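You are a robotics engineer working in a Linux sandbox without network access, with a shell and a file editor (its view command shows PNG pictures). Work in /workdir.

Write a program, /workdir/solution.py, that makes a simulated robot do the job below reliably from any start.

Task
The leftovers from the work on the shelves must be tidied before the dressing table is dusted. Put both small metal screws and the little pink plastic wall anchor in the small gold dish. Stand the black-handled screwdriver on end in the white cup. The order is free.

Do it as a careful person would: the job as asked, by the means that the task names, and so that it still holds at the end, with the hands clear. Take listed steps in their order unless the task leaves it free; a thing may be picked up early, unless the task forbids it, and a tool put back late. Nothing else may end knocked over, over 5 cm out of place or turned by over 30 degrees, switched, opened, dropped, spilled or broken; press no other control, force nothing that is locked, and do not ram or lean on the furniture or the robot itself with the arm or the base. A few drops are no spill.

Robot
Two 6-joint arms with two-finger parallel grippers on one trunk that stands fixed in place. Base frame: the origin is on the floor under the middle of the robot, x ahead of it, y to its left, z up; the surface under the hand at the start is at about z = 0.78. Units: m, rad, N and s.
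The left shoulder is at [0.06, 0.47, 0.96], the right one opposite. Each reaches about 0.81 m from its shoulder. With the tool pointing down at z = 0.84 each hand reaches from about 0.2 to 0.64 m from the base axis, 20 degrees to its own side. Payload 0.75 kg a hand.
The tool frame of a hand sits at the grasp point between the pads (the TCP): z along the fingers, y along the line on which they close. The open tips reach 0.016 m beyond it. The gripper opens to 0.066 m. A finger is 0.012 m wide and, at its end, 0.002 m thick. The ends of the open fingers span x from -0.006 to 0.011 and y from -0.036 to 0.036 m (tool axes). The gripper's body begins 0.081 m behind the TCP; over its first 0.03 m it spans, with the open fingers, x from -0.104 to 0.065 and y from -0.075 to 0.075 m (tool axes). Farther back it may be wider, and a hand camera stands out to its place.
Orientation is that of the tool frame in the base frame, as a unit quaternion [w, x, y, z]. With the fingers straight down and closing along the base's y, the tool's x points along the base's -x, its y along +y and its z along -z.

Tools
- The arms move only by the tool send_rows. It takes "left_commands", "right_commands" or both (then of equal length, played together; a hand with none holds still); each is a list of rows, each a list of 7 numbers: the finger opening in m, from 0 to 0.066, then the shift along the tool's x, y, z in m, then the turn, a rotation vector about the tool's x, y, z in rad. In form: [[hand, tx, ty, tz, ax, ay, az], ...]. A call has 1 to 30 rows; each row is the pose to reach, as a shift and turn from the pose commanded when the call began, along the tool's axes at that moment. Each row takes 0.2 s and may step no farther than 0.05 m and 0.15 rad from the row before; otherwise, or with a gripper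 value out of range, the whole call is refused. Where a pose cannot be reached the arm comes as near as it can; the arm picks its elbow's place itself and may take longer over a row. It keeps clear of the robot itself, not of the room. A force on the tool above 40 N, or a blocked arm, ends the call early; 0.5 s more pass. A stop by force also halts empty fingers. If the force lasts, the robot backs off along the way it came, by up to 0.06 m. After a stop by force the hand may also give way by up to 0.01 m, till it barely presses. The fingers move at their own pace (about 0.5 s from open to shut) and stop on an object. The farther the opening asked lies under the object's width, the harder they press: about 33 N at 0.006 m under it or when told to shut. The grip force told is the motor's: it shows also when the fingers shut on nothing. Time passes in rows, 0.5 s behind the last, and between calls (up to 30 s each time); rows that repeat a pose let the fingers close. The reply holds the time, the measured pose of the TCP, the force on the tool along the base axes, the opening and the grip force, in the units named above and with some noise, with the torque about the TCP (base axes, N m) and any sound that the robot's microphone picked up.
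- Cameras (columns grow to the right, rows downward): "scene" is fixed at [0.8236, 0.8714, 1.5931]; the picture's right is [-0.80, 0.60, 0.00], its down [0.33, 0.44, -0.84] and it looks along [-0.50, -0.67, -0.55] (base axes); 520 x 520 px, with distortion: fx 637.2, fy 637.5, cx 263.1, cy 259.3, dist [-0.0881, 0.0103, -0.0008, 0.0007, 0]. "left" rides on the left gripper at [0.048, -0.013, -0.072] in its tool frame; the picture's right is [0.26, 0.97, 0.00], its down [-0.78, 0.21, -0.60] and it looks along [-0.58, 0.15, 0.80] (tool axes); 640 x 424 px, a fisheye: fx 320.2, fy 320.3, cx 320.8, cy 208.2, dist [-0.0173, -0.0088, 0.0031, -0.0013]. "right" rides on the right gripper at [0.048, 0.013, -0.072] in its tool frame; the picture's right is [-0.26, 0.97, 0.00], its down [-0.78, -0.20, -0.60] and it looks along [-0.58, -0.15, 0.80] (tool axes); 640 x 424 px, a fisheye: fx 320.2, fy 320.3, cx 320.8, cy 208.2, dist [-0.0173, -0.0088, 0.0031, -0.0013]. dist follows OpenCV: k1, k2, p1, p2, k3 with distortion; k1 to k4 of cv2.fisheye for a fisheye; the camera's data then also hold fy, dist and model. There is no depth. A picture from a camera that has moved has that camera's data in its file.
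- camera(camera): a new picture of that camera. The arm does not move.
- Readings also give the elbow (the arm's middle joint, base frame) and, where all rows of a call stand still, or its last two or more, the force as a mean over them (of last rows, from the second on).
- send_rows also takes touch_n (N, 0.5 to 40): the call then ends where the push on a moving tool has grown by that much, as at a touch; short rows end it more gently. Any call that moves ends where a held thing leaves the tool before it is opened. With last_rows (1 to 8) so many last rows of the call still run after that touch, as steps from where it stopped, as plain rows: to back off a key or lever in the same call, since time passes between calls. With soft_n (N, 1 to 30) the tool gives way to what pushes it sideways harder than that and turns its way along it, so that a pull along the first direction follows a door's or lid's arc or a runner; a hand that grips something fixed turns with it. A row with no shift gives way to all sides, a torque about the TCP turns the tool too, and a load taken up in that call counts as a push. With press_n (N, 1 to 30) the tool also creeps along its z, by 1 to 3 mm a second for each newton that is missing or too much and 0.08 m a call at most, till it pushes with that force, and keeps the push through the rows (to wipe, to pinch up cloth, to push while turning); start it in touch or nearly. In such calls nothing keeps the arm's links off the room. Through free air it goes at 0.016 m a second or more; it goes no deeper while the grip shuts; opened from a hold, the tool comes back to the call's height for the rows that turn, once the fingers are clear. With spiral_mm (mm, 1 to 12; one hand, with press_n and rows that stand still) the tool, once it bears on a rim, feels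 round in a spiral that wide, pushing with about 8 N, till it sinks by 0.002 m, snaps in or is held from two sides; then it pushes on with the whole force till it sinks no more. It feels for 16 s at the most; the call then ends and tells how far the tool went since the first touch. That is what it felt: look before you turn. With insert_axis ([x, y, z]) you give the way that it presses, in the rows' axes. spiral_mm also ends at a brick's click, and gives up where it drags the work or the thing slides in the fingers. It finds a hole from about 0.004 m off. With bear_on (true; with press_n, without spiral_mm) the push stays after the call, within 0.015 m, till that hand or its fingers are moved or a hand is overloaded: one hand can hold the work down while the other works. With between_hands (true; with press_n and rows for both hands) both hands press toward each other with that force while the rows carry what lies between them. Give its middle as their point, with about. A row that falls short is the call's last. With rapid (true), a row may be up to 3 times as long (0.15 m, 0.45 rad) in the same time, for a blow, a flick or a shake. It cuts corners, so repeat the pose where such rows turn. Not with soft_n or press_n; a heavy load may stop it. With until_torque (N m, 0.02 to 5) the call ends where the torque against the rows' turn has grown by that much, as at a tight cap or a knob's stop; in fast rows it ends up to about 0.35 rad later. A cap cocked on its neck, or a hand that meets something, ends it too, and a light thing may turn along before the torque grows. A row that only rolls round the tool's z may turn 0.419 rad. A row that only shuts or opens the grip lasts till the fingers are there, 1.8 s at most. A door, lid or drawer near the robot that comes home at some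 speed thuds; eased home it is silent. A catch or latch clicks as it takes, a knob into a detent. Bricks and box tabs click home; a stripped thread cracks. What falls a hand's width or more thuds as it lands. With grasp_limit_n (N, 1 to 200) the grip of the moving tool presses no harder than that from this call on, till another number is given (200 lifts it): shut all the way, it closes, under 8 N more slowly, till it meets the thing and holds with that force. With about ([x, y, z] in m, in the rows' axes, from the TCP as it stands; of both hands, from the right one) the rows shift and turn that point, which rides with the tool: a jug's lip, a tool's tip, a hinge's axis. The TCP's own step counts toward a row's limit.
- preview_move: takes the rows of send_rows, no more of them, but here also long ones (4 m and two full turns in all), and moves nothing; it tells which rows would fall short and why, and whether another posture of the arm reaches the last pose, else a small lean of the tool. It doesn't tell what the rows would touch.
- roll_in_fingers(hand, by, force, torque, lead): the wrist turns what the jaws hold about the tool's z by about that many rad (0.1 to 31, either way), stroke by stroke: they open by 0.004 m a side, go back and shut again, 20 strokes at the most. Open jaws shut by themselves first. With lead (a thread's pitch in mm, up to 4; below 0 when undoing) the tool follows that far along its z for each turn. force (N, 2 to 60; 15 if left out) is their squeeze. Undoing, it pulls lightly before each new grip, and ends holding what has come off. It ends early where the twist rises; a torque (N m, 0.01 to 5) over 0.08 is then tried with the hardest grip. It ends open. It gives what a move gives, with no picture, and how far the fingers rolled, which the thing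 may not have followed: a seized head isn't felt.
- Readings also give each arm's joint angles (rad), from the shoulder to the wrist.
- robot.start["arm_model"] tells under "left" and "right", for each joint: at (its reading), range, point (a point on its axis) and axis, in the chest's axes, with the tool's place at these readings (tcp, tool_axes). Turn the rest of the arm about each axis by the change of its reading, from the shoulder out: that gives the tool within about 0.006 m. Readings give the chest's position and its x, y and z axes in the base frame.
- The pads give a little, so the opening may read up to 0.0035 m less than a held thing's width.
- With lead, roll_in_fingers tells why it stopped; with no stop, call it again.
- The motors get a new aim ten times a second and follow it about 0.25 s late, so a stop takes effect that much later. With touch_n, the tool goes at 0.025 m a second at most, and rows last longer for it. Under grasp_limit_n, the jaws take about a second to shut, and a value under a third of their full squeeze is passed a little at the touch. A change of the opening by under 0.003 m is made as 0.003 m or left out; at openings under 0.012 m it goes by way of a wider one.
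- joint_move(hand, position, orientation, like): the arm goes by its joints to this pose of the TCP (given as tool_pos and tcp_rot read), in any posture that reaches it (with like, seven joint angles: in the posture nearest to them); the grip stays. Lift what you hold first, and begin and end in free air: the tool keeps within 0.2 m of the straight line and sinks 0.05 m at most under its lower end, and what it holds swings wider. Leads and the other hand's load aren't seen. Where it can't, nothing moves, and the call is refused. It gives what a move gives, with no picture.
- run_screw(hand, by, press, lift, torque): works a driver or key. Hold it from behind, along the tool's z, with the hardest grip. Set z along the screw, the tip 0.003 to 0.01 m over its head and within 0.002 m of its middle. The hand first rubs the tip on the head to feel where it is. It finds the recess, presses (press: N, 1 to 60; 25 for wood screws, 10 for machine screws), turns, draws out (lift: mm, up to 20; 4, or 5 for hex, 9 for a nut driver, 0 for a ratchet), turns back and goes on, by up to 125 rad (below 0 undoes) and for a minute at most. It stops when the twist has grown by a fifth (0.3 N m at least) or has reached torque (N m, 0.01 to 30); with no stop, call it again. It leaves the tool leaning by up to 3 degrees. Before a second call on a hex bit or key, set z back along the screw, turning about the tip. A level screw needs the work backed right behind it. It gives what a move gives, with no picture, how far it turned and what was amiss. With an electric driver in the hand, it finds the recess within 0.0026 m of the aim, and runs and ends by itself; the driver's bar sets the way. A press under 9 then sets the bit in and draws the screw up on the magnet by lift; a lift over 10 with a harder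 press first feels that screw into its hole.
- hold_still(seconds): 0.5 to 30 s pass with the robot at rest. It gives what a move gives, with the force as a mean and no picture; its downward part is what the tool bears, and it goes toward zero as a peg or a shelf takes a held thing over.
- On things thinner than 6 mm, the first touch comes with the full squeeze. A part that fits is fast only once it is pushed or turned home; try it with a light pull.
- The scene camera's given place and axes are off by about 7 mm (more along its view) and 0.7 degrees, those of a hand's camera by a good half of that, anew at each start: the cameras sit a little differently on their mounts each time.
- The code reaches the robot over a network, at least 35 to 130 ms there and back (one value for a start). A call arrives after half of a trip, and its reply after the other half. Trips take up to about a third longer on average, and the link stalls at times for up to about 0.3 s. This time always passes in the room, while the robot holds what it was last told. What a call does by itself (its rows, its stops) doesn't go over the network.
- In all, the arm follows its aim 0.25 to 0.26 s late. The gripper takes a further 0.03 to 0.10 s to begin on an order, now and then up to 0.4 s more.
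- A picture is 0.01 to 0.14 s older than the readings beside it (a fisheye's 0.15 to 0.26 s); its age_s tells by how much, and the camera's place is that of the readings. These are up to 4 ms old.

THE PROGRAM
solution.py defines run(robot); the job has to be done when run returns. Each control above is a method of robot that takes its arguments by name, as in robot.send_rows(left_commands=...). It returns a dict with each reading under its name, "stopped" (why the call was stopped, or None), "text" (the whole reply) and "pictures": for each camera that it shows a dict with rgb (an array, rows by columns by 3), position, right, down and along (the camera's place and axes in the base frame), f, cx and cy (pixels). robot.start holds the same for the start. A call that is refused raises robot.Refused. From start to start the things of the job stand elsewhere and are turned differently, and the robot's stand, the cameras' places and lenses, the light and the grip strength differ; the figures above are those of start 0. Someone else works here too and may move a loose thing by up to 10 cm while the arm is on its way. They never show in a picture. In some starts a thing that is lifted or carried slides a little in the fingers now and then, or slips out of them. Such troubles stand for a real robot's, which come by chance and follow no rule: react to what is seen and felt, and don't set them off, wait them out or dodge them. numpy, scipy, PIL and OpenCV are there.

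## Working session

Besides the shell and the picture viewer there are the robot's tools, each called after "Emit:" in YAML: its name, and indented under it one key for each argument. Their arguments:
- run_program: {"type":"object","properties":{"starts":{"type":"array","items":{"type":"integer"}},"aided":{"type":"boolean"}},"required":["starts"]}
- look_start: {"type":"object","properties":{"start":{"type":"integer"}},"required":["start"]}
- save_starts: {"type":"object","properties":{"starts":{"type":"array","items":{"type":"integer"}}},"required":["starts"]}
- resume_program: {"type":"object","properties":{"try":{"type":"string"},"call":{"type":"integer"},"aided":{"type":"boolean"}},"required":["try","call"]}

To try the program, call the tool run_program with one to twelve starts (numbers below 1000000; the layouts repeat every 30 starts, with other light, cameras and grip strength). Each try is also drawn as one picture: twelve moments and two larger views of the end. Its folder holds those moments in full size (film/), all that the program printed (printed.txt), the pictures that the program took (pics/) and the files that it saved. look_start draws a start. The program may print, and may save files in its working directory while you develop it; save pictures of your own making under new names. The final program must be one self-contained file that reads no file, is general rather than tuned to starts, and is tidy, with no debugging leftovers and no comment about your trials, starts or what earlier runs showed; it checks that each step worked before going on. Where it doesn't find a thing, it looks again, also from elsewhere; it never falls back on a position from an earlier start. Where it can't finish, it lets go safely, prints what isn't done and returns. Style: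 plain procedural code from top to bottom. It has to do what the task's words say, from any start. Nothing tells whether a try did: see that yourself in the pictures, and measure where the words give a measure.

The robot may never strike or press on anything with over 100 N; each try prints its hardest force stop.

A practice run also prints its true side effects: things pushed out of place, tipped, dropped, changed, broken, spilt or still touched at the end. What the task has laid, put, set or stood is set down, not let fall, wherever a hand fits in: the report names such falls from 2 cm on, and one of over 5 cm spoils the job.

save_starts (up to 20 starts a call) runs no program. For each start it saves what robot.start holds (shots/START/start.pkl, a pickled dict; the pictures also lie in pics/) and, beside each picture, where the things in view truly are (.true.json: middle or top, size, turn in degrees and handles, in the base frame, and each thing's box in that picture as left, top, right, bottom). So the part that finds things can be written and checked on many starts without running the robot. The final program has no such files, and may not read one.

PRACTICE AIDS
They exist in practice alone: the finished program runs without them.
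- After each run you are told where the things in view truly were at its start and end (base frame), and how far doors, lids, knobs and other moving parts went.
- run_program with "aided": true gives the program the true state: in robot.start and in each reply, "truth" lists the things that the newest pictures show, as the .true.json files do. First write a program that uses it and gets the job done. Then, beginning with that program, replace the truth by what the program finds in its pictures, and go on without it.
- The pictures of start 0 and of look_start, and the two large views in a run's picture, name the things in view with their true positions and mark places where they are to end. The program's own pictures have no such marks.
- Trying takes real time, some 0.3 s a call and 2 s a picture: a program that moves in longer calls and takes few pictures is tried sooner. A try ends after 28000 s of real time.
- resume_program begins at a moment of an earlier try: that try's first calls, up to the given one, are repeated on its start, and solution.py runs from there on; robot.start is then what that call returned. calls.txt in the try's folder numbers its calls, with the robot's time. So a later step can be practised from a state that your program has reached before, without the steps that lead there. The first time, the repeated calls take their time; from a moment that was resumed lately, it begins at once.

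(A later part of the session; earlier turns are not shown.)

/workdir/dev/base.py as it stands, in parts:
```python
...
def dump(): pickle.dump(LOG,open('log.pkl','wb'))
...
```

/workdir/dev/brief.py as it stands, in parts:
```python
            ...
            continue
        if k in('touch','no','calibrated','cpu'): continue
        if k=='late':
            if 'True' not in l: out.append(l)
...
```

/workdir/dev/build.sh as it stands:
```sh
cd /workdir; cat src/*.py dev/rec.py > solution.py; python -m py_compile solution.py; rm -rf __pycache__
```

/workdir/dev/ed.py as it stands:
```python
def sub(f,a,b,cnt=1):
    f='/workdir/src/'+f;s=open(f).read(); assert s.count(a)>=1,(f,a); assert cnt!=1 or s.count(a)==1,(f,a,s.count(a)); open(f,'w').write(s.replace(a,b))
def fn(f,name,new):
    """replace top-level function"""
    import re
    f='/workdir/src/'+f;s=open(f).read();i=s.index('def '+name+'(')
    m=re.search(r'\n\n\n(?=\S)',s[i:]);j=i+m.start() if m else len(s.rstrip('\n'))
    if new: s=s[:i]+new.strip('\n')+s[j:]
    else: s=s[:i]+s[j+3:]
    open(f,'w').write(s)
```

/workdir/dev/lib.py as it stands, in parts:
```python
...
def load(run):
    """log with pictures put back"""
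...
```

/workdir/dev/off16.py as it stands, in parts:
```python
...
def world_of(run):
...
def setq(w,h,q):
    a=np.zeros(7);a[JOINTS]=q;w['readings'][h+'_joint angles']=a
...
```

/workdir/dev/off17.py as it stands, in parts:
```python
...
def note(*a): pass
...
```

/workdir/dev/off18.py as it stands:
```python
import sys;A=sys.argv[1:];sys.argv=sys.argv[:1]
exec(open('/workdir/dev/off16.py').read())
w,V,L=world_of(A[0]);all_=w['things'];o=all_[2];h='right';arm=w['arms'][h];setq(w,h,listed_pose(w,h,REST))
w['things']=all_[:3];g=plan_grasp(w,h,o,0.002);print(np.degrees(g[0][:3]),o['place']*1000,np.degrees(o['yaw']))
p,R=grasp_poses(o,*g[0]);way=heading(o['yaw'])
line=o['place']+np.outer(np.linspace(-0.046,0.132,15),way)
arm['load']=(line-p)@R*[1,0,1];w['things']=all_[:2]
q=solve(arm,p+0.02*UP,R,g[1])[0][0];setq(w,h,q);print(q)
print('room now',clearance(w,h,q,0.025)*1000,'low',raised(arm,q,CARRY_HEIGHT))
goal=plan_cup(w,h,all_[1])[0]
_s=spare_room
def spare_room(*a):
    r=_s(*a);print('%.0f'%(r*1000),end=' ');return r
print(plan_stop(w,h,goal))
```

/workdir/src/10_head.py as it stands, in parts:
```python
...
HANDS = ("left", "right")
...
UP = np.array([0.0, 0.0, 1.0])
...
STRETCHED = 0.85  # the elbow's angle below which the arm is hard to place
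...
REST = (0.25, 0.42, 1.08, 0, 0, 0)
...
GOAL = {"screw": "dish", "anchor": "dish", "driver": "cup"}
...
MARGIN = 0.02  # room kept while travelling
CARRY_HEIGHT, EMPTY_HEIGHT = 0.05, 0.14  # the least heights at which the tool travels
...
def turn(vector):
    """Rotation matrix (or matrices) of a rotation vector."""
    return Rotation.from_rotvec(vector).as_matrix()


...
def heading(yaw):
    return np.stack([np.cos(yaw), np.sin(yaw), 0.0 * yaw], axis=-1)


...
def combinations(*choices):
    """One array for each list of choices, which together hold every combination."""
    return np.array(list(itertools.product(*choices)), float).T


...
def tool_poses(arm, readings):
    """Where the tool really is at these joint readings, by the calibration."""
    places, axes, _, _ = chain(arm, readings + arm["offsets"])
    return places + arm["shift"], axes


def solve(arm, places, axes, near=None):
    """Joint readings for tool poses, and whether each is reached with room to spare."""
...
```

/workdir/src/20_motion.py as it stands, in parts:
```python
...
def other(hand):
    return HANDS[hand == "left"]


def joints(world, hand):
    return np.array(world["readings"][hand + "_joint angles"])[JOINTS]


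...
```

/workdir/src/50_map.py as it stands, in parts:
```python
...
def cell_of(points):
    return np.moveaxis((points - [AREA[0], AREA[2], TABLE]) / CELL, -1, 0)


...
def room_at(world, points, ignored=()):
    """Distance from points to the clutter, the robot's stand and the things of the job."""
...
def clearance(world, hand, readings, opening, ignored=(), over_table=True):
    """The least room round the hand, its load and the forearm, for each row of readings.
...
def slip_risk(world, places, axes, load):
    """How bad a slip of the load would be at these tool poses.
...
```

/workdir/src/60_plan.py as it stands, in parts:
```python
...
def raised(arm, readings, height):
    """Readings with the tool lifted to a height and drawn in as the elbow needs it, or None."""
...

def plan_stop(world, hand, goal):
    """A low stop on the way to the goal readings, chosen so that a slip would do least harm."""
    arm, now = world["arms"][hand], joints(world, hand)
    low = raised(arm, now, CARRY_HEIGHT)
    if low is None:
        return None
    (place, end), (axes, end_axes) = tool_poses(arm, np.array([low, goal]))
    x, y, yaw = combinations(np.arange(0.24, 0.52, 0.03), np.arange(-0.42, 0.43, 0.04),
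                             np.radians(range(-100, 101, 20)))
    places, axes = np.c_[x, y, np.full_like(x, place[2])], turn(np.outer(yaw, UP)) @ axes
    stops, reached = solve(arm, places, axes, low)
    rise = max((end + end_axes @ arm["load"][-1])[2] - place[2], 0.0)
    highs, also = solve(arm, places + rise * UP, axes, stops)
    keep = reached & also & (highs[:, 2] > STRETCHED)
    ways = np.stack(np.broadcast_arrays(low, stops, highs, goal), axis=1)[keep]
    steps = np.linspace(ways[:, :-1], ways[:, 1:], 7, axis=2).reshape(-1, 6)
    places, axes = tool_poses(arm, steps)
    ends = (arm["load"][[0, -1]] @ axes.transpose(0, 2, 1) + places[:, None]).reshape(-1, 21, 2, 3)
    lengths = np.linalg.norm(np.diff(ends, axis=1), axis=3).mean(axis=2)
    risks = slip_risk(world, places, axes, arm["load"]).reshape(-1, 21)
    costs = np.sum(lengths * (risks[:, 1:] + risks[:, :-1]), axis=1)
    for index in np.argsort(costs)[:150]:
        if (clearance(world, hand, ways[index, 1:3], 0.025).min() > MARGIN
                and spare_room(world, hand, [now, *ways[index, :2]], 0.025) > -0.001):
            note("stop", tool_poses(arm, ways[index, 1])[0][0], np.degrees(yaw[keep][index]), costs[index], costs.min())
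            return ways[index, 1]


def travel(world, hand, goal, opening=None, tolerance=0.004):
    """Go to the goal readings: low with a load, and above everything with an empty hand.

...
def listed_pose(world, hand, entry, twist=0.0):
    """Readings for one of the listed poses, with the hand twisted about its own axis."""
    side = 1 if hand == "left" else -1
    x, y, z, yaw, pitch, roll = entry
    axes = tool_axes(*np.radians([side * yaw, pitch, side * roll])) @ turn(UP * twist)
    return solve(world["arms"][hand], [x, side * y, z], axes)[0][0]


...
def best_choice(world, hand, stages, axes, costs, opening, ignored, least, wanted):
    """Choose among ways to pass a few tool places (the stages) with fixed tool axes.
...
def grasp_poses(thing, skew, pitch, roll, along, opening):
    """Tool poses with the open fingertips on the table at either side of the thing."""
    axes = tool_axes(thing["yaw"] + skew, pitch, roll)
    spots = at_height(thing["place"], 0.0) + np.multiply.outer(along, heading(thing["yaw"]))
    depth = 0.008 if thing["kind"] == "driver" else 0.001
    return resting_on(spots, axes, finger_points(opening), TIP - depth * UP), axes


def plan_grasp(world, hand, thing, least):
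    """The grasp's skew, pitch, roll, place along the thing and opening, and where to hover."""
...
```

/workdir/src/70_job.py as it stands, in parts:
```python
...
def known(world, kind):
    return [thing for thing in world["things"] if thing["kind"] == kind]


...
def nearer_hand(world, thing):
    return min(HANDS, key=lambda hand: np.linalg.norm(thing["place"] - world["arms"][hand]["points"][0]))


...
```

```bash
cd /workdir && python - <<'E'
exec(open('dev/ed.py').read())
fn('60_plan.py','plan_stop','''
def plan_stop(world, hand, goal):
    """A low stop on the way to the goal readings, chosen so that a slip would do least harm."""
    arm, now = world["arms"][hand], joints(world, hand)
    low = raised(arm, now, CARRY_HEIGHT)
    if low is None:
        return None
    (place, end), (axes, end_axes) = tool_poses(arm, np.array([low, goal]))
    x, y, yaw = combinations(np.arange(0.24, 0.52, 0.03), np.arange(-0.42, 0.43, 0.04),
                             np.radians(range(-100, 101, 20)))
    places, axes = np.c_[x, y, np.full_like(x, place[2])], turn(np.outer(yaw, UP)) @ axes
    stops, reached = solve(arm, places, axes, low)
    rise = max((end + end_axes @ arm["load"][-1])[2] - place[2], 0.0)
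    highs, also = solve(arm, places + rise * UP, axes, stops)
    keep = reached & also & (highs[:, 2] > STRETCHED)
    if not keep.any():
        return None
    ways = np.stack(np.broadcast_arrays(low, stops, highs, goal), axis=1)[keep]
    places, axes = tool_poses(arm, np.linspace(ways[:, :-1], ways[:, 1:], 7, axis=2).reshape(-1, 6))
    loads = (arm["load"] @ axes.transpose(0, 2, 1) + places[:, None]).reshape(len(ways), 21, -1, 3)
    lengths = np.linalg.norm(np.diff(loads, axis=1), axis=3).mean(axis=2)
    risks = slip_risk(world, places, axes, arm["load"]).reshape(-1, 21)
    costs = np.sum(lengths * (risks[:, 1:] + risks[:, :-1]), axis=1)
    costs += room_at(world, loads[:, 2:7]).min(axis=(1, 2)) < MARGIN
    for index in np.argsort(costs)[:150]:
        if (clearance(world, hand, ways[index, 1:3], 0.025).min() > MARGIN
                and spare_room(world, hand, [now, *ways[index, :2]], 0.025) > -0.001):
            note("stop", tool_poses(arm, ways[index, 1])[0][0], np.degrees(yaw[keep][index]), costs[index], costs.min())
            return ways[index, 1]
''')
s=open('dev/brief.py').read()
s=s.replace("        if k in('touch','no','calibrated','cpu'): continue\n","""        if k in('touch','no','calibrated','cpu','line'): continue
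        if k=='stop': out.append('s');continue
        if k=='rim':
            x=l.split();out.append('r%.2f/%.2f/%.0f'%(float(x[3]),float(x[4]),float(x[5])*1000));continue
        if k=='handle':
            x=l.split();out.append('h%.2f/%.2f'%(float(x[2]),float(x[3])));continue
""")
open('dev/brief.py','w').write(s)
E
python dev/off18.py 010_start67; sh dev/build.sh
```

```text
[ 0. 30.  0.] [396.2  72.2 791.5] 10.943127858912677
[ 1.2  1.   0.9 -0.5  1.   1.2]
room now [20.] low [ 1.2  0.9  0.9 -0.5  1.   1.2]
-18 -35 -32 -29 -48 -33 -46 3    # stop [0.33, -0.06, 0.83] 20.0 0.453 0.118
[ 1.1  0.4  1.9 -0.6  0.4  1.1]
```

Emit:
run_program:
  starts: [67,66,79,80,81,82]
  aided: true

```text
start 67: the program ran to its end; ended at 375 s after 274 calls; force stops 0; side effects: none; picture: runs/011_start67/film.png
truly, at the start (base frame, m): wood screw middle [0.274, 0.17, 0.784], turned 29.0 degrees; gilt dish middle [0.377, 0.305, 0.792], turned -30.0 degrees; wood screw middle [0.533, 0.236, 0.784], turned -139.0 degrees; wall anchor middle [0.264, 0.128, 0.783], turned 150.0 degrees; screwdriver middle [0.438, 0.083, 0.79], turned 11.0 degrees; brush cup middle [0.39, -0.28, 0.833], turned 149.0 degrees; polish cap middle [0.53, 0.02, 0.821], turned 90.0 degrees; nail polish middle [0.53, 0.02, 0.805], turned 90.0 degrees; lipstick cap middle [0.54, 0.18, 0.83], turned 90.0 degrees; makeup brush middle [0.59, -0.07, 0.796], turned -180.0 degrees; makeup brush middle [0.59, -0.13, 0.796], turned 176.0 degrees; lipstick cap middle [0.59, 0.1, 0.83], turned 90.0 degrees; polish cap middle [0.62, 0.0, 0.821], turned 110.0 degrees; lipstick middle [0.54, 0.18, 0.814], turned 90.0 degrees; lipstick middle [0.59, 0.1, 0.814], turned 90.0 degrees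; nail polish middle [0.62, 0.0, 0.805], turned 110.0 degrees
truly, at the end (base frame, m): wood screw middle [0.379, 0.305, 0.785], turned -171.0 degrees; gilt dish middle [0.378, 0.304, 0.792], turned -30.0 degrees; wood screw middle [0.381, 0.294, 0.788], turned -162.0 degrees; wall anchor middle [0.379, 0.315, 0.787], turned 175.0 degrees; screwdriver middle [0.387, -0.27, 0.862], turned -81.0 degrees; brush cup middle [0.39, -0.28, 0.833], turned 149.0 degrees
truly, parts that move: middle table drawer slides from 0 (shut) to 330 (open) mm: 0 at the start, 0 to 0 on the way, 0 at the end; soap pump slides from 0 (shut) to 13 (open) mm: -0 at the start, -0 to -0 on the way, -0 at the end; powder compact lid turns from 0 (shut) to 115 (open) degrees: -0 at the start, -0 to -0 on the way, -0 at the end

start 66: the program ran to its end; ended at 302 s after 226 calls; force stops 0; side effects: none; picture: runs/011_start66/film.png
truly, at the start (base frame, m): wood screw middle [0.418, 0.164, 0.784], turned 83.0 degrees; gilt dish middle [0.456, 0.255, 0.792], turned 84.0 degrees; wood screw middle [0.547, 0.222, 0.784], turned -40.0 degrees; wall anchor middle [0.408, 0.058, 0.783], turned -92.0 degrees; screwdriver middle [0.401, -0.109, 0.79], turned -13.0 degrees; brush cup middle [0.477, -0.227, 0.833], turned 60.0 degrees; lipstick cap middle [0.54, 0.18, 0.83], turned 90.0 degrees; polish cap middle [0.53, 0.02, 0.821], turned 90.0 degrees; lipstick middle [0.54, 0.18, 0.814], turned 90.0 degrees; nail polish middle [0.53, 0.02, 0.805], turned 90.0 degrees; lipstick cap middle [0.59, 0.1, 0.83], turned 90.0 degrees; makeup brush middle [0.59, -0.07, 0.796], turned -180.0 degrees; lipstick middle [0.59, 0.1, 0.814], turned 90.0 degrees; makeup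 brush middle [0.59, -0.13, 0.796], turned 176.0 degrees; polish cap middle [0.62, 0.0, 0.821], turned 110.0 degrees; lipstick cap middle [0.65, 0.21, 0.83], turned 90.0 degrees
truly, at the end (base frame, m): wood screw middle [0.448, 0.254, 0.787], turned 92.0 degrees; gilt dish middle [0.457, 0.253, 0.792], turned 84.0 degrees; wood screw middle [0.467, 0.251, 0.788], turned -89.0 degrees; wall anchor middle [0.457, 0.255, 0.787], turned -87.0 degrees; screwdriver middle [0.47, -0.219, 0.862], turned -59.0 degrees; brush cup middle [0.477, -0.227, 0.833], turned 59.0 degrees
truly, parts that move: middle table drawer slides from 0 (shut) to 330 (open) mm: 0 at the start, 0 to 0 on the way, 0 at the end; soap pump slides from 0 (shut) to 13 (open) mm: -0 at the start, -0 to -0 on the way, -0 at the end; powder compact lid turns from 0 (shut) to 115 (open) degrees: -0 at the start, -0 to -0 on the way, -0 at the end

start 79: the program ran to its end; ended at 321 s after 250 calls; force stops 0; side effects: none; picture: runs/011_start79/film.png
truly, at the start (base frame, m): wood screw middle [0.314, 0.035, 0.784], turned 95.0 degrees; gilt dish middle [0.341, 0.248, 0.792], turned 137.0 degrees; wood screw middle [0.474, 0.087, 0.784], turned 23.0 degrees; wall anchor middle [0.46, 0.128, 0.783], turned -17.0 degrees; screwdriver middle [0.433, -0.11, 0.79], turned -14.0 degrees; brush cup middle [0.398, -0.298, 0.833], turned 138.0 degrees; lipstick cap middle [0.59, 0.13, 0.83], turned 90.0 degrees; polish cap middle [0.58, -0.03, 0.821], turned 90.0 degrees; lipstick middle [0.59, 0.13, 0.814], turned 90.0 degrees; nail polish middle [0.58, -0.03, 0.805], turned 90.0 degrees; lipstick cap middle [0.64, 0.05, 0.83], turned 90.0 degrees; makeup brush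 middle [0.64, -0.12, 0.796], turned -180.0 degrees; makeup brush middle [0.64, -0.18, 0.796], turned 176.0 degrees
truly, at the end (base frame, m): wood screw middle [0.331, 0.255, 0.788], turned 60.0 degrees; gilt dish middle [0.341, 0.248, 0.792], turned 137.0 degrees; wood screw middle [0.35, 0.241, 0.788], turned 53.0 degrees; wall anchor middle [0.341, 0.249, 0.787], turned 43.0 degrees; screwdriver middle [0.397, -0.287, 0.862], turned -90.0 degrees; brush cup middle [0.398, -0.298, 0.833], turned 138.0 degrees; bead bracelet middle [0.332, 0.803, 0.99], turned 90.0 degrees; bead bracelet middle [0.332, 0.817, 0.99], turned 90.0 degrees
truly, parts that move: middle table drawer slides from 0 (shut) to 330 (open) mm: 0 at the start, 0 to 0 on the way, 0 at the end; soap pump slides from 0 (shut) to 13 (open) mm: -0 at the start, -0 to -0 on the way, -0 at the end

start 80: the program ran to its end; ended at 339 s after 254 calls; force stops 0; side effects: none; picture: runs/011_start80/film.png
truly, at the start (base frame, m): wood screw middle [0.391, 0.167, 0.784], turned -67.0 degrees; gilt dish middle [0.46, 0.297, 0.792], turned -41.0 degrees; wood screw middle [0.488, 0.194, 0.784], turned -23.0 degrees; wall anchor middle [0.289, 0.141, 0.783], turned 2.0 degrees; screwdriver middle [0.283, -0.047, 0.79], turned -168.0 degrees; brush cup middle [0.261, -0.26, 0.833], turned 151.0 degrees; polish cap middle [0.53, -0.03, 0.821], turned 90.0 degrees; nail polish middle [0.53, -0.03, 0.805], turned 90.0 degrees; lipstick cap middle [0.54, 0.13, 0.83], turned 90.0 degrees; lipstick middle [0.54, 0.13, 0.814], turned 90.0 degrees; makeup brush middle [0.59, -0.12, 0.796], turned -180.0 degrees; lipstick cap middle [0.59, 0.05, 0.83], turned 90.0 degrees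; polish cap middle [0.62, -0.05, 0.821], turned 110.0 degrees; makeup brush middle [0.59, -0.18, 0.796], turned 176.0 degrees; lipstick middle [0.59, 0.05, 0.814], turned 90.0 degrees; nail polish middle [0.62, -0.05, 0.805], turned 110.0 degrees
truly, at the end (base frame, m): wood screw middle [0.457, 0.289, 0.789], turned -33.0 degrees; gilt dish middle [0.458, 0.295, 0.792], turned -40.0 degrees; wood screw middle [0.453, 0.299, 0.786], turned 48.0 degrees; wall anchor middle [0.459, 0.308, 0.791], turned -28.0 degrees; screwdriver middle [0.262, -0.271, 0.862], turned 99.0 degrees; brush cup middle [0.261, -0.26, 0.833], turned 151.0 degrees
truly, parts that move: middle table drawer slides from 0 (shut) to 330 (open) mm: 0 at the start, 0 to 0 on the way, 0 at the end; left table drawer slides from 0 (shut) to 330 (open) mm: 0 at the start, 0 to 0 on the way, 0 at the end; glass cleaner trigger turns from 0 (shut) to 20 (open) degrees: -0 at the start, -0 to -0 on the way, -0 at the end; soap pump slides from 0 (shut) to 13 (open) mm: -0 at the start, -0 to -0 on the way, -0 at the end; powder compact lid turns from 0 (shut) to 115 (open) degrees: -0 at the start, -0 to -0 on the way, -0 at the end

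start 81: the program ran to its end; ended at 300 s after 210 calls; force stops 0; side effects: none; picture: runs/011_start81/film.png
truly, at the start (base frame, m): wood screw middle [0.284, 0.12, 0.784], turned -154.0 degrees; gilt dish middle [0.29, 0.291, 0.792], turned 91.0 degrees; wood screw middle [0.491, 0.244, 0.784], turned 45.0 degrees; wall anchor middle [0.438, 0.055, 0.783], turned -11.0 degrees; screwdriver middle [0.472, -0.209, 0.79], turned -88.0 degrees; brush cup middle [0.359, -0.073, 0.833], turned 131.0 degrees; polish cap middle [0.53, 0.02, 0.821], turned 90.0 degrees; lipstick cap middle [0.54, 0.18, 0.83], turned 90.0 degrees; nail polish middle [0.53, 0.02, 0.805], turned 90.0 degrees; makeup brush middle [0.59, -0.07, 0.796], turned -180.0 degrees; makeup brush middle [0.59, -0.13, 0.796], turned 176.0 degrees; lipstick middle [0.54, 0.18, 0.814], turned 90.0 degrees; polish cap middle [0.62, 0.0, 0.821], turned 110.0 degrees; lipstick cap middle [0.59, 0.1, 0.83], turned 90.0 degrees; middle table drawer middle [0.419, -0.001, 0.671], slid to 0.0 (shut 0.0, open 0.33); nail polish middle [0.62, 0.0, 0.805], turned 110.0 degrees
truly, at the end (base frame, m): wood screw middle [0.288, 0.302, 0.788], turned -179.0 degrees; gilt dish middle [0.288, 0.29, 0.792], turned 92.0 degrees; wood screw middle [0.286, 0.278, 0.788], turned -18.0 degrees; wall anchor middle [0.287, 0.29, 0.787], turned 179.0 degrees; screwdriver middle [0.357, -0.063, 0.861], turned -81.0 degrees; brush cup middle [0.359, -0.073, 0.833], turned 131.0 degrees; bead bracelet middle [0.283, 0.853, 0.99], turned 90.0 degrees
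truly, parts that move: middle table drawer slides from 0 (shut) to 330 (open) mm: 0 at the start, 0 to 0 on the way, 0 at the end; soap pump slides from 0 (shut) to 13 (open) mm: -0 at the start, -0 to -0 on the way, -0 at the end

start 82: the program ran to its end; ended at 324 s after 230 calls; force stops 0; side effects: none; picture: runs/011_start82/film.png
truly, at the start (base frame, m): wood screw middle [0.365, 0.12, 0.784], turned 6.0 degrees; gilt dish middle [0.379, 0.323, 0.792], turned -71.0 degrees; wood screw middle [0.408, 0.159, 0.784], turned -62.0 degrees; wall anchor middle [0.277, -0.027, 0.783], turned 12.0 degrees; screwdriver middle [0.464, -0.092, 0.79], turned -89.0 degrees; brush cup middle [0.323, -0.12, 0.833], turned 145.0 degrees; polish cap middle [0.53, 0.02, 0.821], turned 90.0 degrees; nail polish middle [0.53, 0.02, 0.805], turned 90.0 degrees; makeup brush middle [0.59, -0.07, 0.796], turned -180.0 degrees; makeup brush middle [0.59, -0.13, 0.796], turned 176.0 degrees; polish cap middle [0.62, 0.0, 0.821], turned 110.0 degrees; lipstick cap middle [0.59, 0.1, 0.83], turned 90.0 degrees; lipstick cap middle [0.54, 0.18, 0.83], turned 90.0 degrees; middle table drawer middle [0.419, -0.001, 0.671], slid to 0.0 (shut 0.0, open 0.33); lipstick middle [0.59, 0.1, 0.814], turned 90.0 degrees; lipstick middle [0.54, 0.18, 0.814], turned 90.0 degrees
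truly, at the end (base frame, m): wood screw middle [0.369, 0.32, 0.788], turned 97.0 degrees; gilt dish middle [0.379, 0.323, 0.792], turned -71.0 degrees; wood screw middle [0.388, 0.328, 0.788], turned -59.0 degrees; wall anchor middle [0.379, 0.322, 0.787], turned 102.0 degrees; screwdriver middle [0.323, -0.109, 0.862], turned -85.0 degrees; brush cup middle [0.323, -0.12, 0.833], turned 145.0 degrees
truly, parts that move: middle table drawer slides from 0 (shut) to 330 (open) mm: 0 at the start, 0 to 0 on the way, 0 at the end; soap pump slides from 0 (shut) to 13 (open) mm: -0 at the start, -0 to -0 on the way, -0 at the end
```

```bash
cd /workdir && python dev/brief.py 011 | cut -c1-620
```

```text
011_start66 50 stock d8 c8 d4 s5 s4 a8 
  50 SCREW LEFT g0,16,0,-0.005 w0.0026 r0.29/0.29/2 D146/0 
  90 SCREW LEFT g180,0,0,0.0 w0.0026 r0.44/0.44/0 D302/2 
  124 ANCHOR LEFT g0,0,0,0.0 w0.0058 s r0.44/0.47/1 D324/146 
  168 DRIVER RIGHT g0,30,0,-0.012 w0.0227 h1.00/0.19 s r0.32/0.32/1 h1.00/0.12 in-3.8 C634 
011_start67 50 stock d9 c4 d6 s7 s6 a7 
  50 SCREW LEFT g20,-8,0,0.0 w0.0025 s r0.46/0.46/1 D138/0 
  92 SCREW LEFT g0,0,0,0.0 dz2.1 w0.0025 s 111 STOPPED send_rows stopped in row 1 (left hand): the held thing left the tool; the commanded pose is now the measured 111 dropped or laid False [0.3298 0.2198 0.8304] 117 MOVED screw T [-0.0, 6.8] 
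  117 ANCHOR LEFT g0,0,0,0.0 w0.0057 s r0.47/0.50/1 D179/125 
  153 SCREW LEFT g0,0,0,0.0 w0.0025 171 STOPPED send_rows stopped in row 13 (left hand): the held thing left the tool; the commanded pose is now the measure 171 dropped or laid False [0.3714 0.2791 0.8444] 177 MOVED screw T [-14.5, -32.1] 
  177 DRIVER RIGHT g0,30,0,-0.012 w0.0227 h1.00/0.19 s r0.35/0.35/1 h1.00/0.12 in-3.4 C633 
  234 SCREW LEFT g0,40,0,-0.005 w0.0025 r0.35/0.40/2 D343/124 
011_start79 50 stock d8 c4 d6 s9 s7 a6 
  50 SCREW LEFT g0,0,0,0.0 w0.0025 s r0.40/0.40/1 D146/0 
  94 SCREW LEFT g180,0,0,0.0 w0.0025 s r0.43/0.43/1 D297/1 
  135 ANCHOR LEFT g0,0,0,0.0 w0.0 
  151 ANCHOR LEFT g0,0,0,0.0 156 unseen anchor 161 MOVED anchor T [-39.5, -78.7] g0,0,0,0.0 w0.0057 s r0.43/0.47/0 D361/142 
  199 DRIVER RIGHT g0,30,0,-0.012 dz2.2 w0.0228 h1.00/0.20 s r0.39/0.39/1 h1.00/0.13 in-3.4 C619 
011_start80 50 stock d9 c3 d7 s8 s4 a7 
  50 SCREW LEFT g0,0,0,0.0 w0.0026 75 STOPPED send_rows stopped in row 6 (left hand): the held thing left the tool; the commanded pose is now the measured  75 dropped or laid False [0.4582 0.2858 0.8494] 81 unseen screw 84 unseen screw 87 unseen screw D108/0 
  90 SCREW LEFT g0,0,0,0.0 w0.0026 s r0.44/0.46/1 D225/0 
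  126 ANCHOR LEFT g0,0,0,0.0 w0.0059 s r0.43/0.46/1 D272/146 
  159 DRIVER RIGHT g0,15,0,-0.012 w0.0227 h1.00/0.15 s 189 STOPPED send_rows stopped in row 1 (right hand): the held thing left the tool; the commanded pose is now the measure 189 dropped or laid False [ 0.3346 -0.0378 0.8219] 
  195 DRIVER RIGHT g0,15,0,-0.012 w0.0227 h1.00/0.16 s r0.44/0.44/1 h1.00/0.17 in-2.3 C607 
011_start81 50 stock d4 c7 d5 s9 s7 a8 
  50 SCREW LEFT g0,-8,0,0.0 dz2.2 w0.0025 s r0.43/0.43/1 D140/0 
  85 SCREW LEFT g0,0,0,0.0 w0.0025 s r0.43/0.43/1 D278/0 
  116 ANCHOR LEFT g0,8,0,0.0 w0.0059 s r0.40/0.43/1 D315/128 
  148 DRIVER RIGHT g0,5,-9,-0.004 w0.0226 h1.00/0.18 s r0.49/0.49/1 h1.00/0.12 in-2.5 C613 
011_start82 50 stock d6 c5 d9 s5 s5 a8 
  50 SCREW LEFT g0,0,0,0.0 w0.0026 s r0.31/0.31/1 D152/0 
  87 SCREW LEFT g180,0,0,0.0 w0.0026 s r0.38/0.38/1 D300/0 
  122 ANCHOR LEFT g-30,8,5,0.0 w0.0059 s r0.36/0.40/1 D338/130 
  161 DRIVER RIGHT g0,0,-9,-0.02 w0.0224 h1.00/0.12 s r0.40/0.40/2 h1.00/0.11 in-2.8 C610 
```

```bash
cd /workdir && grep -h "follow" runs/0{09,10,11}*/notes.txt | python -c "
import sys,re
for l in sys.stdin:
    e=[float(x) for x in re.findall(r'\[([^\]]*)\]',l)[1].split()]
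    if max(map(abs,e))>30: print(l.strip()[:110])
"; grep -h "grasp\|stock\|choice" runs/010_start78/notes.txt | tail -12 | cut -c1-200
```

```text
168 follow anchor True [0.3653 0.0979 0.783 ] [-53.1  41.6   0.4] -359.9
183 follow screw False [ 0.4751 -0.1772  0.783 ] [-3.630e+01 -2.052e+02 -1.000e-01] -315.0
206 follow screw False [0.5106 0.0262 0.783 ] [3.530e+01 2.036e+02 1.000e-01] -44.7
112 follow screw True [ 0.4761 -0.0568  0.783 ] [ 47.8 -33.5   0.3] 3.8
86 follow screw True [0.6197 0.2156 0.783 ] [ 73.8 -10.    0.6] -2.2
243 follow driver True [ 0.395  -0.0297  0.7915] [ 6.6 52.3  0.1] 25.9
190 follow driver True [ 0.428  -0.0898  0.7915] [ 20.3 -77.3   0.3] 5.4
176 follow driver True [ 0.3464 -0.0605  0.7915] [-99.3 -17.5   0.1] 359.3
136 follow driver False [ 0.4664 -0.0391  0.7915] [ 10.3 -77.7  -0.4] 0.3
86 follow screw True [0.5933 0.0158 0.783 ] [ 75.7 -22.4  -1.1] 3.0
117 follow screw True [0.3844 0.2069 0.783 ] [ 32.5 -57.    0.4] 11.7
224 follow screw False [ 0.5475 -0.0834  0.783 ] [-45.2 -99.1  -0. ] 161.9
264 follow screw True [0.5924 0.0157 0.783 ] [44.9 98.2 -0.3] -341.4
177 follow screw True [0.3542 0.2476 0.783 ] [-14.5 -32.1  -0.1] 7.2
161 follow anchor True [0.4133 0.0496 0.783 ] [-39.5 -78.7   0.2] -6.2
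365 stock [('dish', 6, [0.338, 0.271]), ('cup', 4, [0.349, -0.206]), ('screw', 7, [0.594, 0.016]), ('screw', 2, [0.716, 0.151])]
365 choice left 55 inf None
365 choice left 55 inf None
365 choice left 55 inf None
416 stock [('dish', 6, [0.337, 0.273]), ('cup', 4, [0.349, -0.205]), ('screw', 11, [0.593, 0.016])]
416 choice left 56 inf None
416 choice left 56 inf None
416 choice left 56 inf None
467 stock [('dish', 6, [0.337, 0.274]), ('cup', 4, [0.349, -0.205]), ('screw', 8, [0.594, 0.016])]
467 choice left 53 inf None
467 choice left 53 inf None
467 choice left 53 inf None
```

```bash
cd /workdir && cat > dev/off19.py <<'E'
import sys;A=sys.argv[1:];sys.argv=sys.argv[:1]
exec(open('/workdir/dev/off16.py').read())
def note(*a): pass
cases=[]
for run in A:
    w,V,L=world_of(run);rng=np.random.default_rng(int(run.split('start')[1]));n=0
    for h in HANDS: setq(w,h,listed_pose(w,h,REST))
    if len(w['things'])!=6: print(run,'things',[t['kind'] for t in w['things']])
    for i,o in enumerate(w['things']):
        if o['kind'] not in GOAL: continue
        p0=o['place'].copy()
        for k in range(8):
            o['place']=p0+rng.uniform(0.05,0.1)*heading(rng.uniform(0,7))
            span=np.linspace(-0.046,0.132,15) if o['kind']=='driver' else np.linspace(-0.018,0.018,4)
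            pts=o['place']+np.outer(span,heading(o['yaw']))
            if room_at(w,pts,[o]).min()<(0.012 if o['kind']=='driver' else 0.006) or pts[:,0].min()<0.21: continue
            n+=1;h=nearer_hand(w,known(w,GOAL[o['kind']])[0]);res=None
            for least,hh in((0.002,h),(0.002,other(h)),(-0.002,h),(-0.002,other(h))):
                if plan_grasp(w,hh,o,least): res=(least,hh==h);break
            cases.append((run,i,o['kind'],o['place'].copy(),o['yaw'],res))
            if res!=(0.002,True): print(run,o['kind'],np.round(o['place'][:2]*1000),int(np.degrees(o['yaw'])),res,'room %.0f'%(1000*room_at(w,pts,[o]).min()),flush=True)
        o['place']=p0
print(len(cases));pickle.dump(cases,open('/workdir/dev/cases_%s.pkl'%A[0],'wb'))
E
(python dev/off19.py 009_start{60,61,62,63,64,65} 010_start{66,67,68,70,71} > /tmp/a.txt 2>&1 &
python dev/off19.py 010_start{72,73,74,75,76,77,78} 011_start{79,80,81,82} > /tmp/b.txt 2>&1; wait); cat /tmp/a.txt /tmp/b.txt
```

```text
009_start60 driver [408. 120.] -177 (0.002, False) room 52
009_start61 driver [ 473. -132.] 149 None room 19
009_start61 screw [572.  90.] -66 None room 16
009_start61 screw [579.  86.] -66 None room 14
009_start63 screw [576.  66.] -84 (-0.002, True) room 33
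009_start63 screw [422.   4.] -84 None room 9
009_start64 anchor [433. -45.] 43 (-0.002, True) room 11
010_start68 anchor [ 375. -108.] -35 (0.002, False) room 6
010_start71 anchor [497. -80.] 101 (-0.002, True) room 10
244
010_start73 screw [589. 143.] 2 (-0.002, True) room 24
010_start75 driver [445.  92.] 118 (0.002, False) room 31
010_start75 driver [433. 121.] 118 (0.002, False) room 20
010_start75 screw [556. 100.] 46 (-0.002, True) room 16
010_start76 driver [529.  90.] -85 (0.002, False) room 26
010_start76 driver [524.  75.] -85 (0.002, False) room 31
010_start76 driver [521.  39.] -85 (0.002, False) room 27
010_start76 anchor [ 476. -135.] -65 (0.002, False) room 21
010_start76 anchor [ 434. -173.] -65 (0.002, False) room 19
010_start76 anchor [ 418. -182.] -65 (0.002, False) room 24
010_start78 driver [ 493. -202.] -83 None room 17
010_start78 screw [586. 109.] -75 None room 24
011_start79 screw [218.  48.] -86 (0.002, False) room 37
011_start81 driver [474. -99.] -88 None room 25
011_start82 anchor [242. -70.] 10 None room 41
011_start82 anchor [243. -96.] 10 None room 26
262
```

```bash
cd /workdir && cat > dev/off20.py <<'E'
import sys;A=sys.argv[1:];sys.argv=sys.argv[:1]
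exec(open('/workdir/dev/off16.py').read())
def note(*a): pass
cases=sum([pickle.load(open(f,'rb')) for f in glob.glob('/workdir/dev/cases_*.pkl')],[])
cases=[c for c in cases if c[5] is None or c[5][0]<0]+[('010_start78',3,'screw',np.array([0.593,0.015,0.783]),np.radians(106),None)]
def ext(world,hand,thing,least,skews,pitches,rolls,opening):
    hover=np.array([0.0 if thing['kind']=='driver' else -0.008,0,-0.06])
    al=(-0.012,-0.004,-0.02) if thing['kind']=='driver' else (0,-0.008,0.008)
    flip,skew,pitch,roll,along=combinations((0,180),skews,pitches,rolls,al)
    costs=(pitch/22)**2+(skew/14)**2+np.abs(pitch*skew)/120+(roll/7)**2
    g=np.array([*np.radians([flip+skew,pitch,roll]),along]);places,axes=grasp_poses(thing,*g,opening)
    stages=[places+part*axes@hover for part in (1.0,0.6,0.3,0.0)]
    c=best_choice(world,hand,stages,axes,costs,opening,[thing],least,0.016)
    if c: return hand[0]+str([int(x[c[0]]) for x in (flip,skew,pitch,roll)])
W={}
for run,i,kind,p,yaw,res in cases:
    if run not in W: W[run]=world_of(run)[0]
    w=W[run];o=w['things'][i];p0,y0=o['place'],o['yaw'];o['place'],o['yaw']=p,yaw;all_=w['things']
    w['things']=all_[:2]+[o]
    for h in HANDS: setq(w,h,listed_pose(w,h,REST))
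    out=[]
    base=[bool(plan_grasp(w,h,o,0.002)) for h in HANDS]
    if not any(base):
      if kind=='driver':
        out=[[ext(w,h,o,0.002,(0,-8,8),range(-30,41,10),(0,-10,10,-18,18,-26,26),0.036) for h in HANDS]]
      else:
        out=[[ext(w,h,o,0.002,(0,-15,15,-30,30,-45,45),range(-32,57,8),(0,-5,5),0.028) for h in HANDS],
             [ext(w,h,o,0.002,(0,-15,15,-30,30),range(-32,57,8),(-10,10,-20,20,-28,28),0.015) for h in HANDS],
             [ext(w,h,o,0.002,(0,-15,15,-30,30),range(-32,57,8),(0,-5,5),0.015) for h in HANDS]]
    print(run,kind,np.round(p[:2]*1000),int(np.degrees(yaw)),base,*out,flush=True)
    o['place'],o['yaw']=p0,y0;w['things']=all_
E
python dev/off20.py
```

```text
009_start61 driver [ 473. -132.] 149 [False, False] [None, None]
009_start61 screw [572.  90.] -66 [False, False] ['l[0, 45, 40, -5]', None] ['l[0, 15, 16, -20]', None] [None, None]
009_start61 screw [579.  86.] -66 [False, False] ['l[0, 45, 48, -5]', None] ['l[0, 15, 16, -20]', None] [None, None]
009_start63 screw [576.  66.] -84 [False, False] ['l[0, 45, 24, -5]', None] ['l[180, 0, -8, 20]', None] ['l[0, 30, 24, -5]', None]
009_start63 screw [422.   4.] -84 [True, True]
009_start64 anchor [433. -45.] 43 [True, True]
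010_start71 anchor [497. -80.] 101 [False, False] ['l[180, 30, 32, -5]', 'r[180, 30, 24, -5]'] ['l[180, 15, 32, -10]', 'r[180, 0, 24, -20]'] ['l[180, 15, 40, -5]', 'r[180, 30, 24, -5]']
010_start73 screw [589. 143.] 2 [False, False] ['l[180, -45, -8, -5]', None] ['l[180, 0, -8, -10]', None] ['l[0, 15, 48, 0]', None]
010_start75 screw [556. 100.] 46 [False, False] ['l[0, 45, -8, 5]', None] ['l[0, 0, 40, 10]', None] ['l[0, -15, 40, 0]', None]
010_start78 driver [ 493. -202.] -83 [False, False] [None, None]
010_start78 screw [586. 109.] -75 [False, False] [None, None] ['l[180, 0, 0, 28]', None] [None, None]
011_start81 driver [474. -99.] -88 [False, False] [None, None]
011_start82 anchor [242. -70.] 10 [False, False] ['l[180, 45, 32, -5]', None] ['l[0, 0, -8, 20]', 'r[0, 0, -8, 20]'] [None, None]
011_start82 anchor [243. -96.] 10 [False, False] [None, None] ['l[0, 0, -8, 28]', 'r[0, 0, -8, 28]'] [None, None]
010_start78 screw [593.  15.] 106 [False, False] [None, None] [None, None] [None, None]
```

```bash
cd /workdir && cat > dev/off21.py <<'E'
import sys;A=sys.argv[1:];sys.argv=sys.argv[:1]
exec(open('/workdir/dev/off16.py').read())
ims=[]
for run,kind,x,y,yaw in (('009_start61','driver',473,-132,149),('010_start78','driver',493,-202,-83),('011_start81','driver',474,-99,-88),('010_start78','screw',593,15,106)):
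    w,V,L=world_of(run)
    im=cv2.resize(cv2.applyColorMap((np.minimum(w['tops']*1750,255)).astype(np.uint8),cv2.COLORMAP_BONE),None,fx=3,fy=3,interpolation=0)
    P=lambda p:tuple((cell_of(p)[[1,0]]*3).astype(int).tolist())
    for v in w['things'][:2]: cv2.circle(im,P(v['place']),31,(0,255,255),1)
    p=np.array([x/1000,y/1000,0.78]);h=heading(np.radians(yaw))
    if kind=='driver':
        cv2.line(im,P(p-0.046*h),P(p+0.046*h),(0,0,255),14);cv2.line(im,P(p),P(p+0.132*h),(0,0,255),3)
    else: cv2.line(im,P(p-0.018*h),P(p+0.018*h),(0,0,255),3)
    ims.append(im[::-1,::-1][:,80:-60])
    if kind=='screw': print((w['tops'][int((0.55-0.14)/.004):int((0.67-0.14)/.004):2,int((-0.08+.56)/.004):int((0.1+.56)/.004):2]*1000).astype(int)[::-1,::-1])
cv2.imwrite('view/a.png',np.vstack([np.hstack(ims[:2]),np.hstack(ims[2:])]))
E
python dev/off21.py
```

```text
[[ 0 24 28 40 44 48 60 48 36 24  0  0  0  0  0  0  0  0  0  0  0  0  0]
 [ 0  0  0  0  0  0  0  0  0  0  0  0  0  0  0  0  0  0  0  0  0  0  0]
 [ 0  0  0  0  0  0  0  0  0  0  0  0  0  0  0  0  0  0  0  0  0  0  0]
 [ 0  0  0  0  0  0  0  0  0  0  0  0  0  0  0  0  0  0  0  0  0  0  0]
 [ 0  0  0  0  0  0  0  0  0  0  0  0  0  0  0  0  0 76 76  0  0  0  0]
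 [ 0  0  0  0  0  0  0  0  0  0  0  0  0  0  0  0  0 80 76 16  0  0  0]
 [ 0  0  0  0  0  0  0  0  0  0  0  0  0  0  0  0  0 80 72  0  0  0  0]
 [ 0  0  0  0 64 64  0  0  0  0  0  0  0  0  0  0  0  0  0  0  0  0  0]
 [ 0  0  0  0 72 76 72  0  0  0  0  0  0  0  0  0  0  0  0  0  0  0  0]
 [ 0  0  0  0 76 80 76  0  0  0  0  0  0  0  0  0  0  0  0  0  0  0  0]
 [ 0  0  0  0  0 76  0  0  0  0  0  0  0  0  0  0  0  0  0  0  0  0  0]
 [ 0  0  0  0  0  0  0  0  0  0  0  0  0  0  0  0  0  0  0  0  0  0  0]
 [ 0  0  0  0  0  0  0  0  0  0  0  0  0  0  0  0  0  0  0  0  0  0  0]
 [ 0  0  0  0  0  0  0  0  0  0  0  0  0  0  0  0  0  0  0  0  0  0  0]
 [ 0  0  0  0  0  0  0  0  0  0  0  0  0  0  0  4  0  0  0  0  0  0  0]]
```

View /workdir/view/a.png

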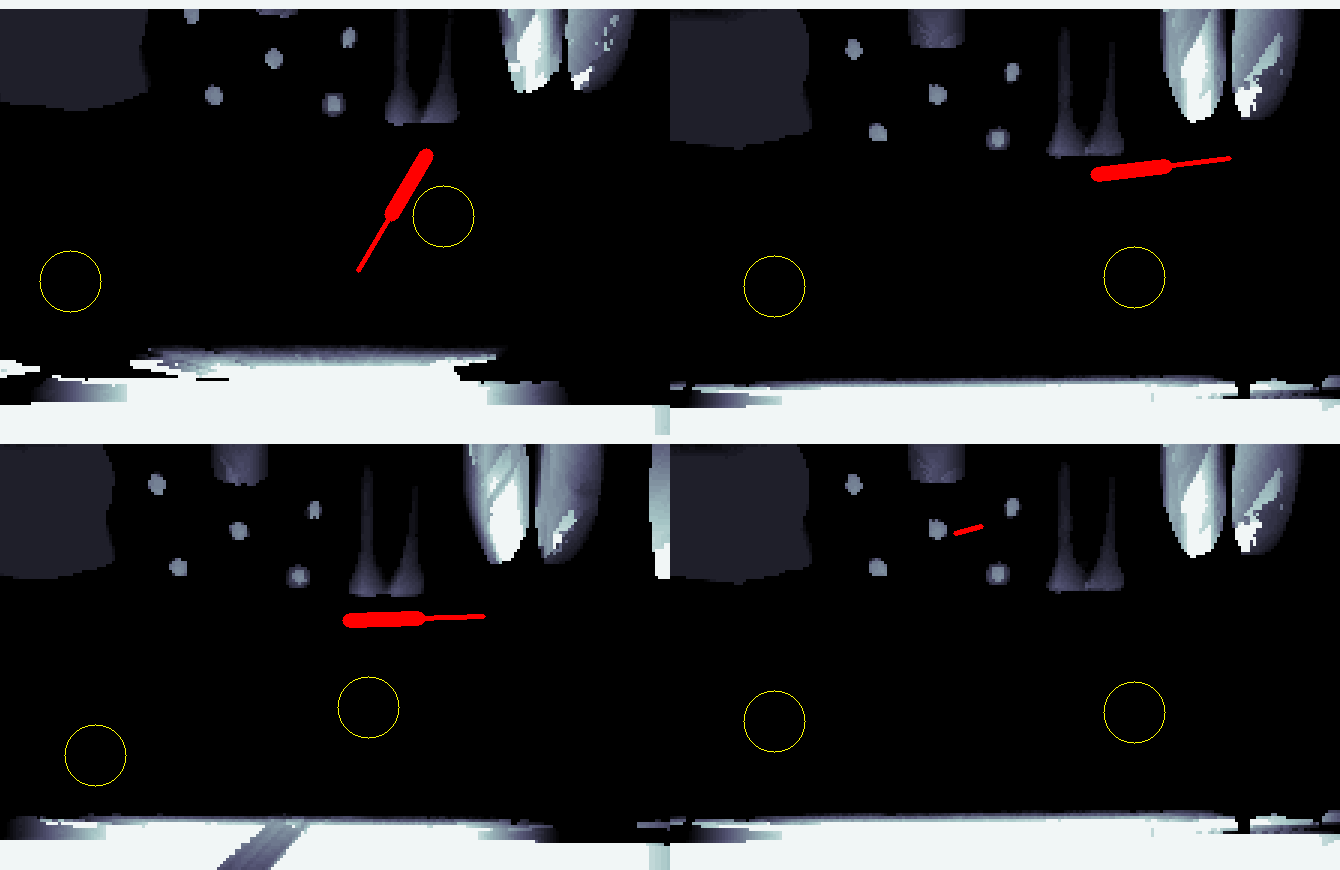

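```bash
cd /workdir && cat > dev/off22.py <<'E'
import sys;A=sys.argv[1:];sys.argv=sys.argv[:1]
exec(open('/workdir/dev/off16.py').read())
def note(*a): pass
for run,kind,x,y,yaw in (('009_start61','driver',473,-132,149),('010_start78','driver',493,-202,-83),('011_start81','driver',474,-99,-88),('010_start78','screw',593,15,106)):
    w,V,L=world_of(run);o=known(w,kind)[0];o['place']=np.array([x/1000,y/1000,o['place'][2]]);o['yaw']=np.radians(yaw);w['things']=w['things'][:2]+[o]
    for h in HANDS:
        arm=w['arms'][h]
        if kind=='driver':
            C=combinations((0,180),(0,-10,10),range(-45,46,15),(0,-10,10,-20,20,-30,30),(-0.034,-0.012,0.01,0.024));op=0.034
        else:
            C=combinations((0,180),(0,-15,15,-30,30,-45,45),range(-48,57,8),(0,-10,10,-20,20,-30,30,-38,38),(0,-0.008,0.008));op=0.015
        flip,skew,pitch,roll,along=C
        g=np.array([*np.radians([flip+skew,pitch,roll]),along]);places,axes=grasp_poses(o,*g,op)
        q,ok=solve(arm,places,axes);q2,ok2=solve(arm,places-0.06*axes[:,:,2],axes,q);ok&=ok2
        if not ok.any(): print(run,h,'unreachable');continue
        r=np.min([clearance(w,h,s[ok],op,[o],False) for s in (q,(q+q2)/2,q2)],axis=0)
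        print(run,kind,h,ok.sum())
        for i in np.argsort(-r)[:3]: print('     ',(C[:,ok][:,i]*[1,1,1,1,1000]),'room %.1f'%(r[i]*1000),'elbow %.2f'%q[ok][i,2])
E
python dev/off22.py
```

```text
009_start61 driver left 21
      [180. -10.  45.  30.  24.] room 0.4 elbow 0.94
      [180.  10.  30.  30.  24.] room -0.7 elbow 0.82
      [180. -10.  45.  20.  24.] room -0.9 elbow 0.99
009_start61 driver right 707
      [  0.  10.  30.  20. -34.] room 2.5 elbow 1.04
      [  0.  10.  30.  30. -34.] room 1.2 elbow 1.25
      [  0.  10.  15.  10. -34.] room 0.6 elbow 1.07
010_start78 left unreachable
010_start78 driver right 803
      [180.  10.  30.  30.  24.] room 13.7 elbow 1.97
      [  0.  10. -30. -30.  24.] room 13.7 elbow 1.97
      [  0. -10.   0. -10.  24.] room 11.9 elbow 1.57
011_start81 driver left 78
      [  0. -10.  30. -10. -34.] room 1.3 elbow 0.79
      [  0. -10.  45. -20. -34.] room 0.3 elbow 1.21
      [180. -10. -30.  10. -34.] room -0.4 elbow 0.82
011_start81 driver right 579
      [180.   0.  45.  20.  24.] room 2.8 elbow 1.86
      [180.   0.  45.  20.  10.] room 2.2 elbow 1.83
      [180. -10.  45.  10.  24.] room 1.2 elbow 1.82
010_start78 screw left 428
      [  0. -45.   8.  38.  -8.] room 5.6 elbow 0.73
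      [  0. -45.  16.  38.   8.] room 2.9 elbow 0.81
      [180. -45. -16. -38.   8.] room 2.9 elbow 0.80
010_start78 screw right 166
      [ 0.  0. 24. 38. -8.] room -4.0 elbow 0.90
      [ 0.  0. 32. 30. -8.] room -4.0 elbow 0.79
      [ 0.  0. 48. 30.  0.] room -4.0 elbow 0.89
```

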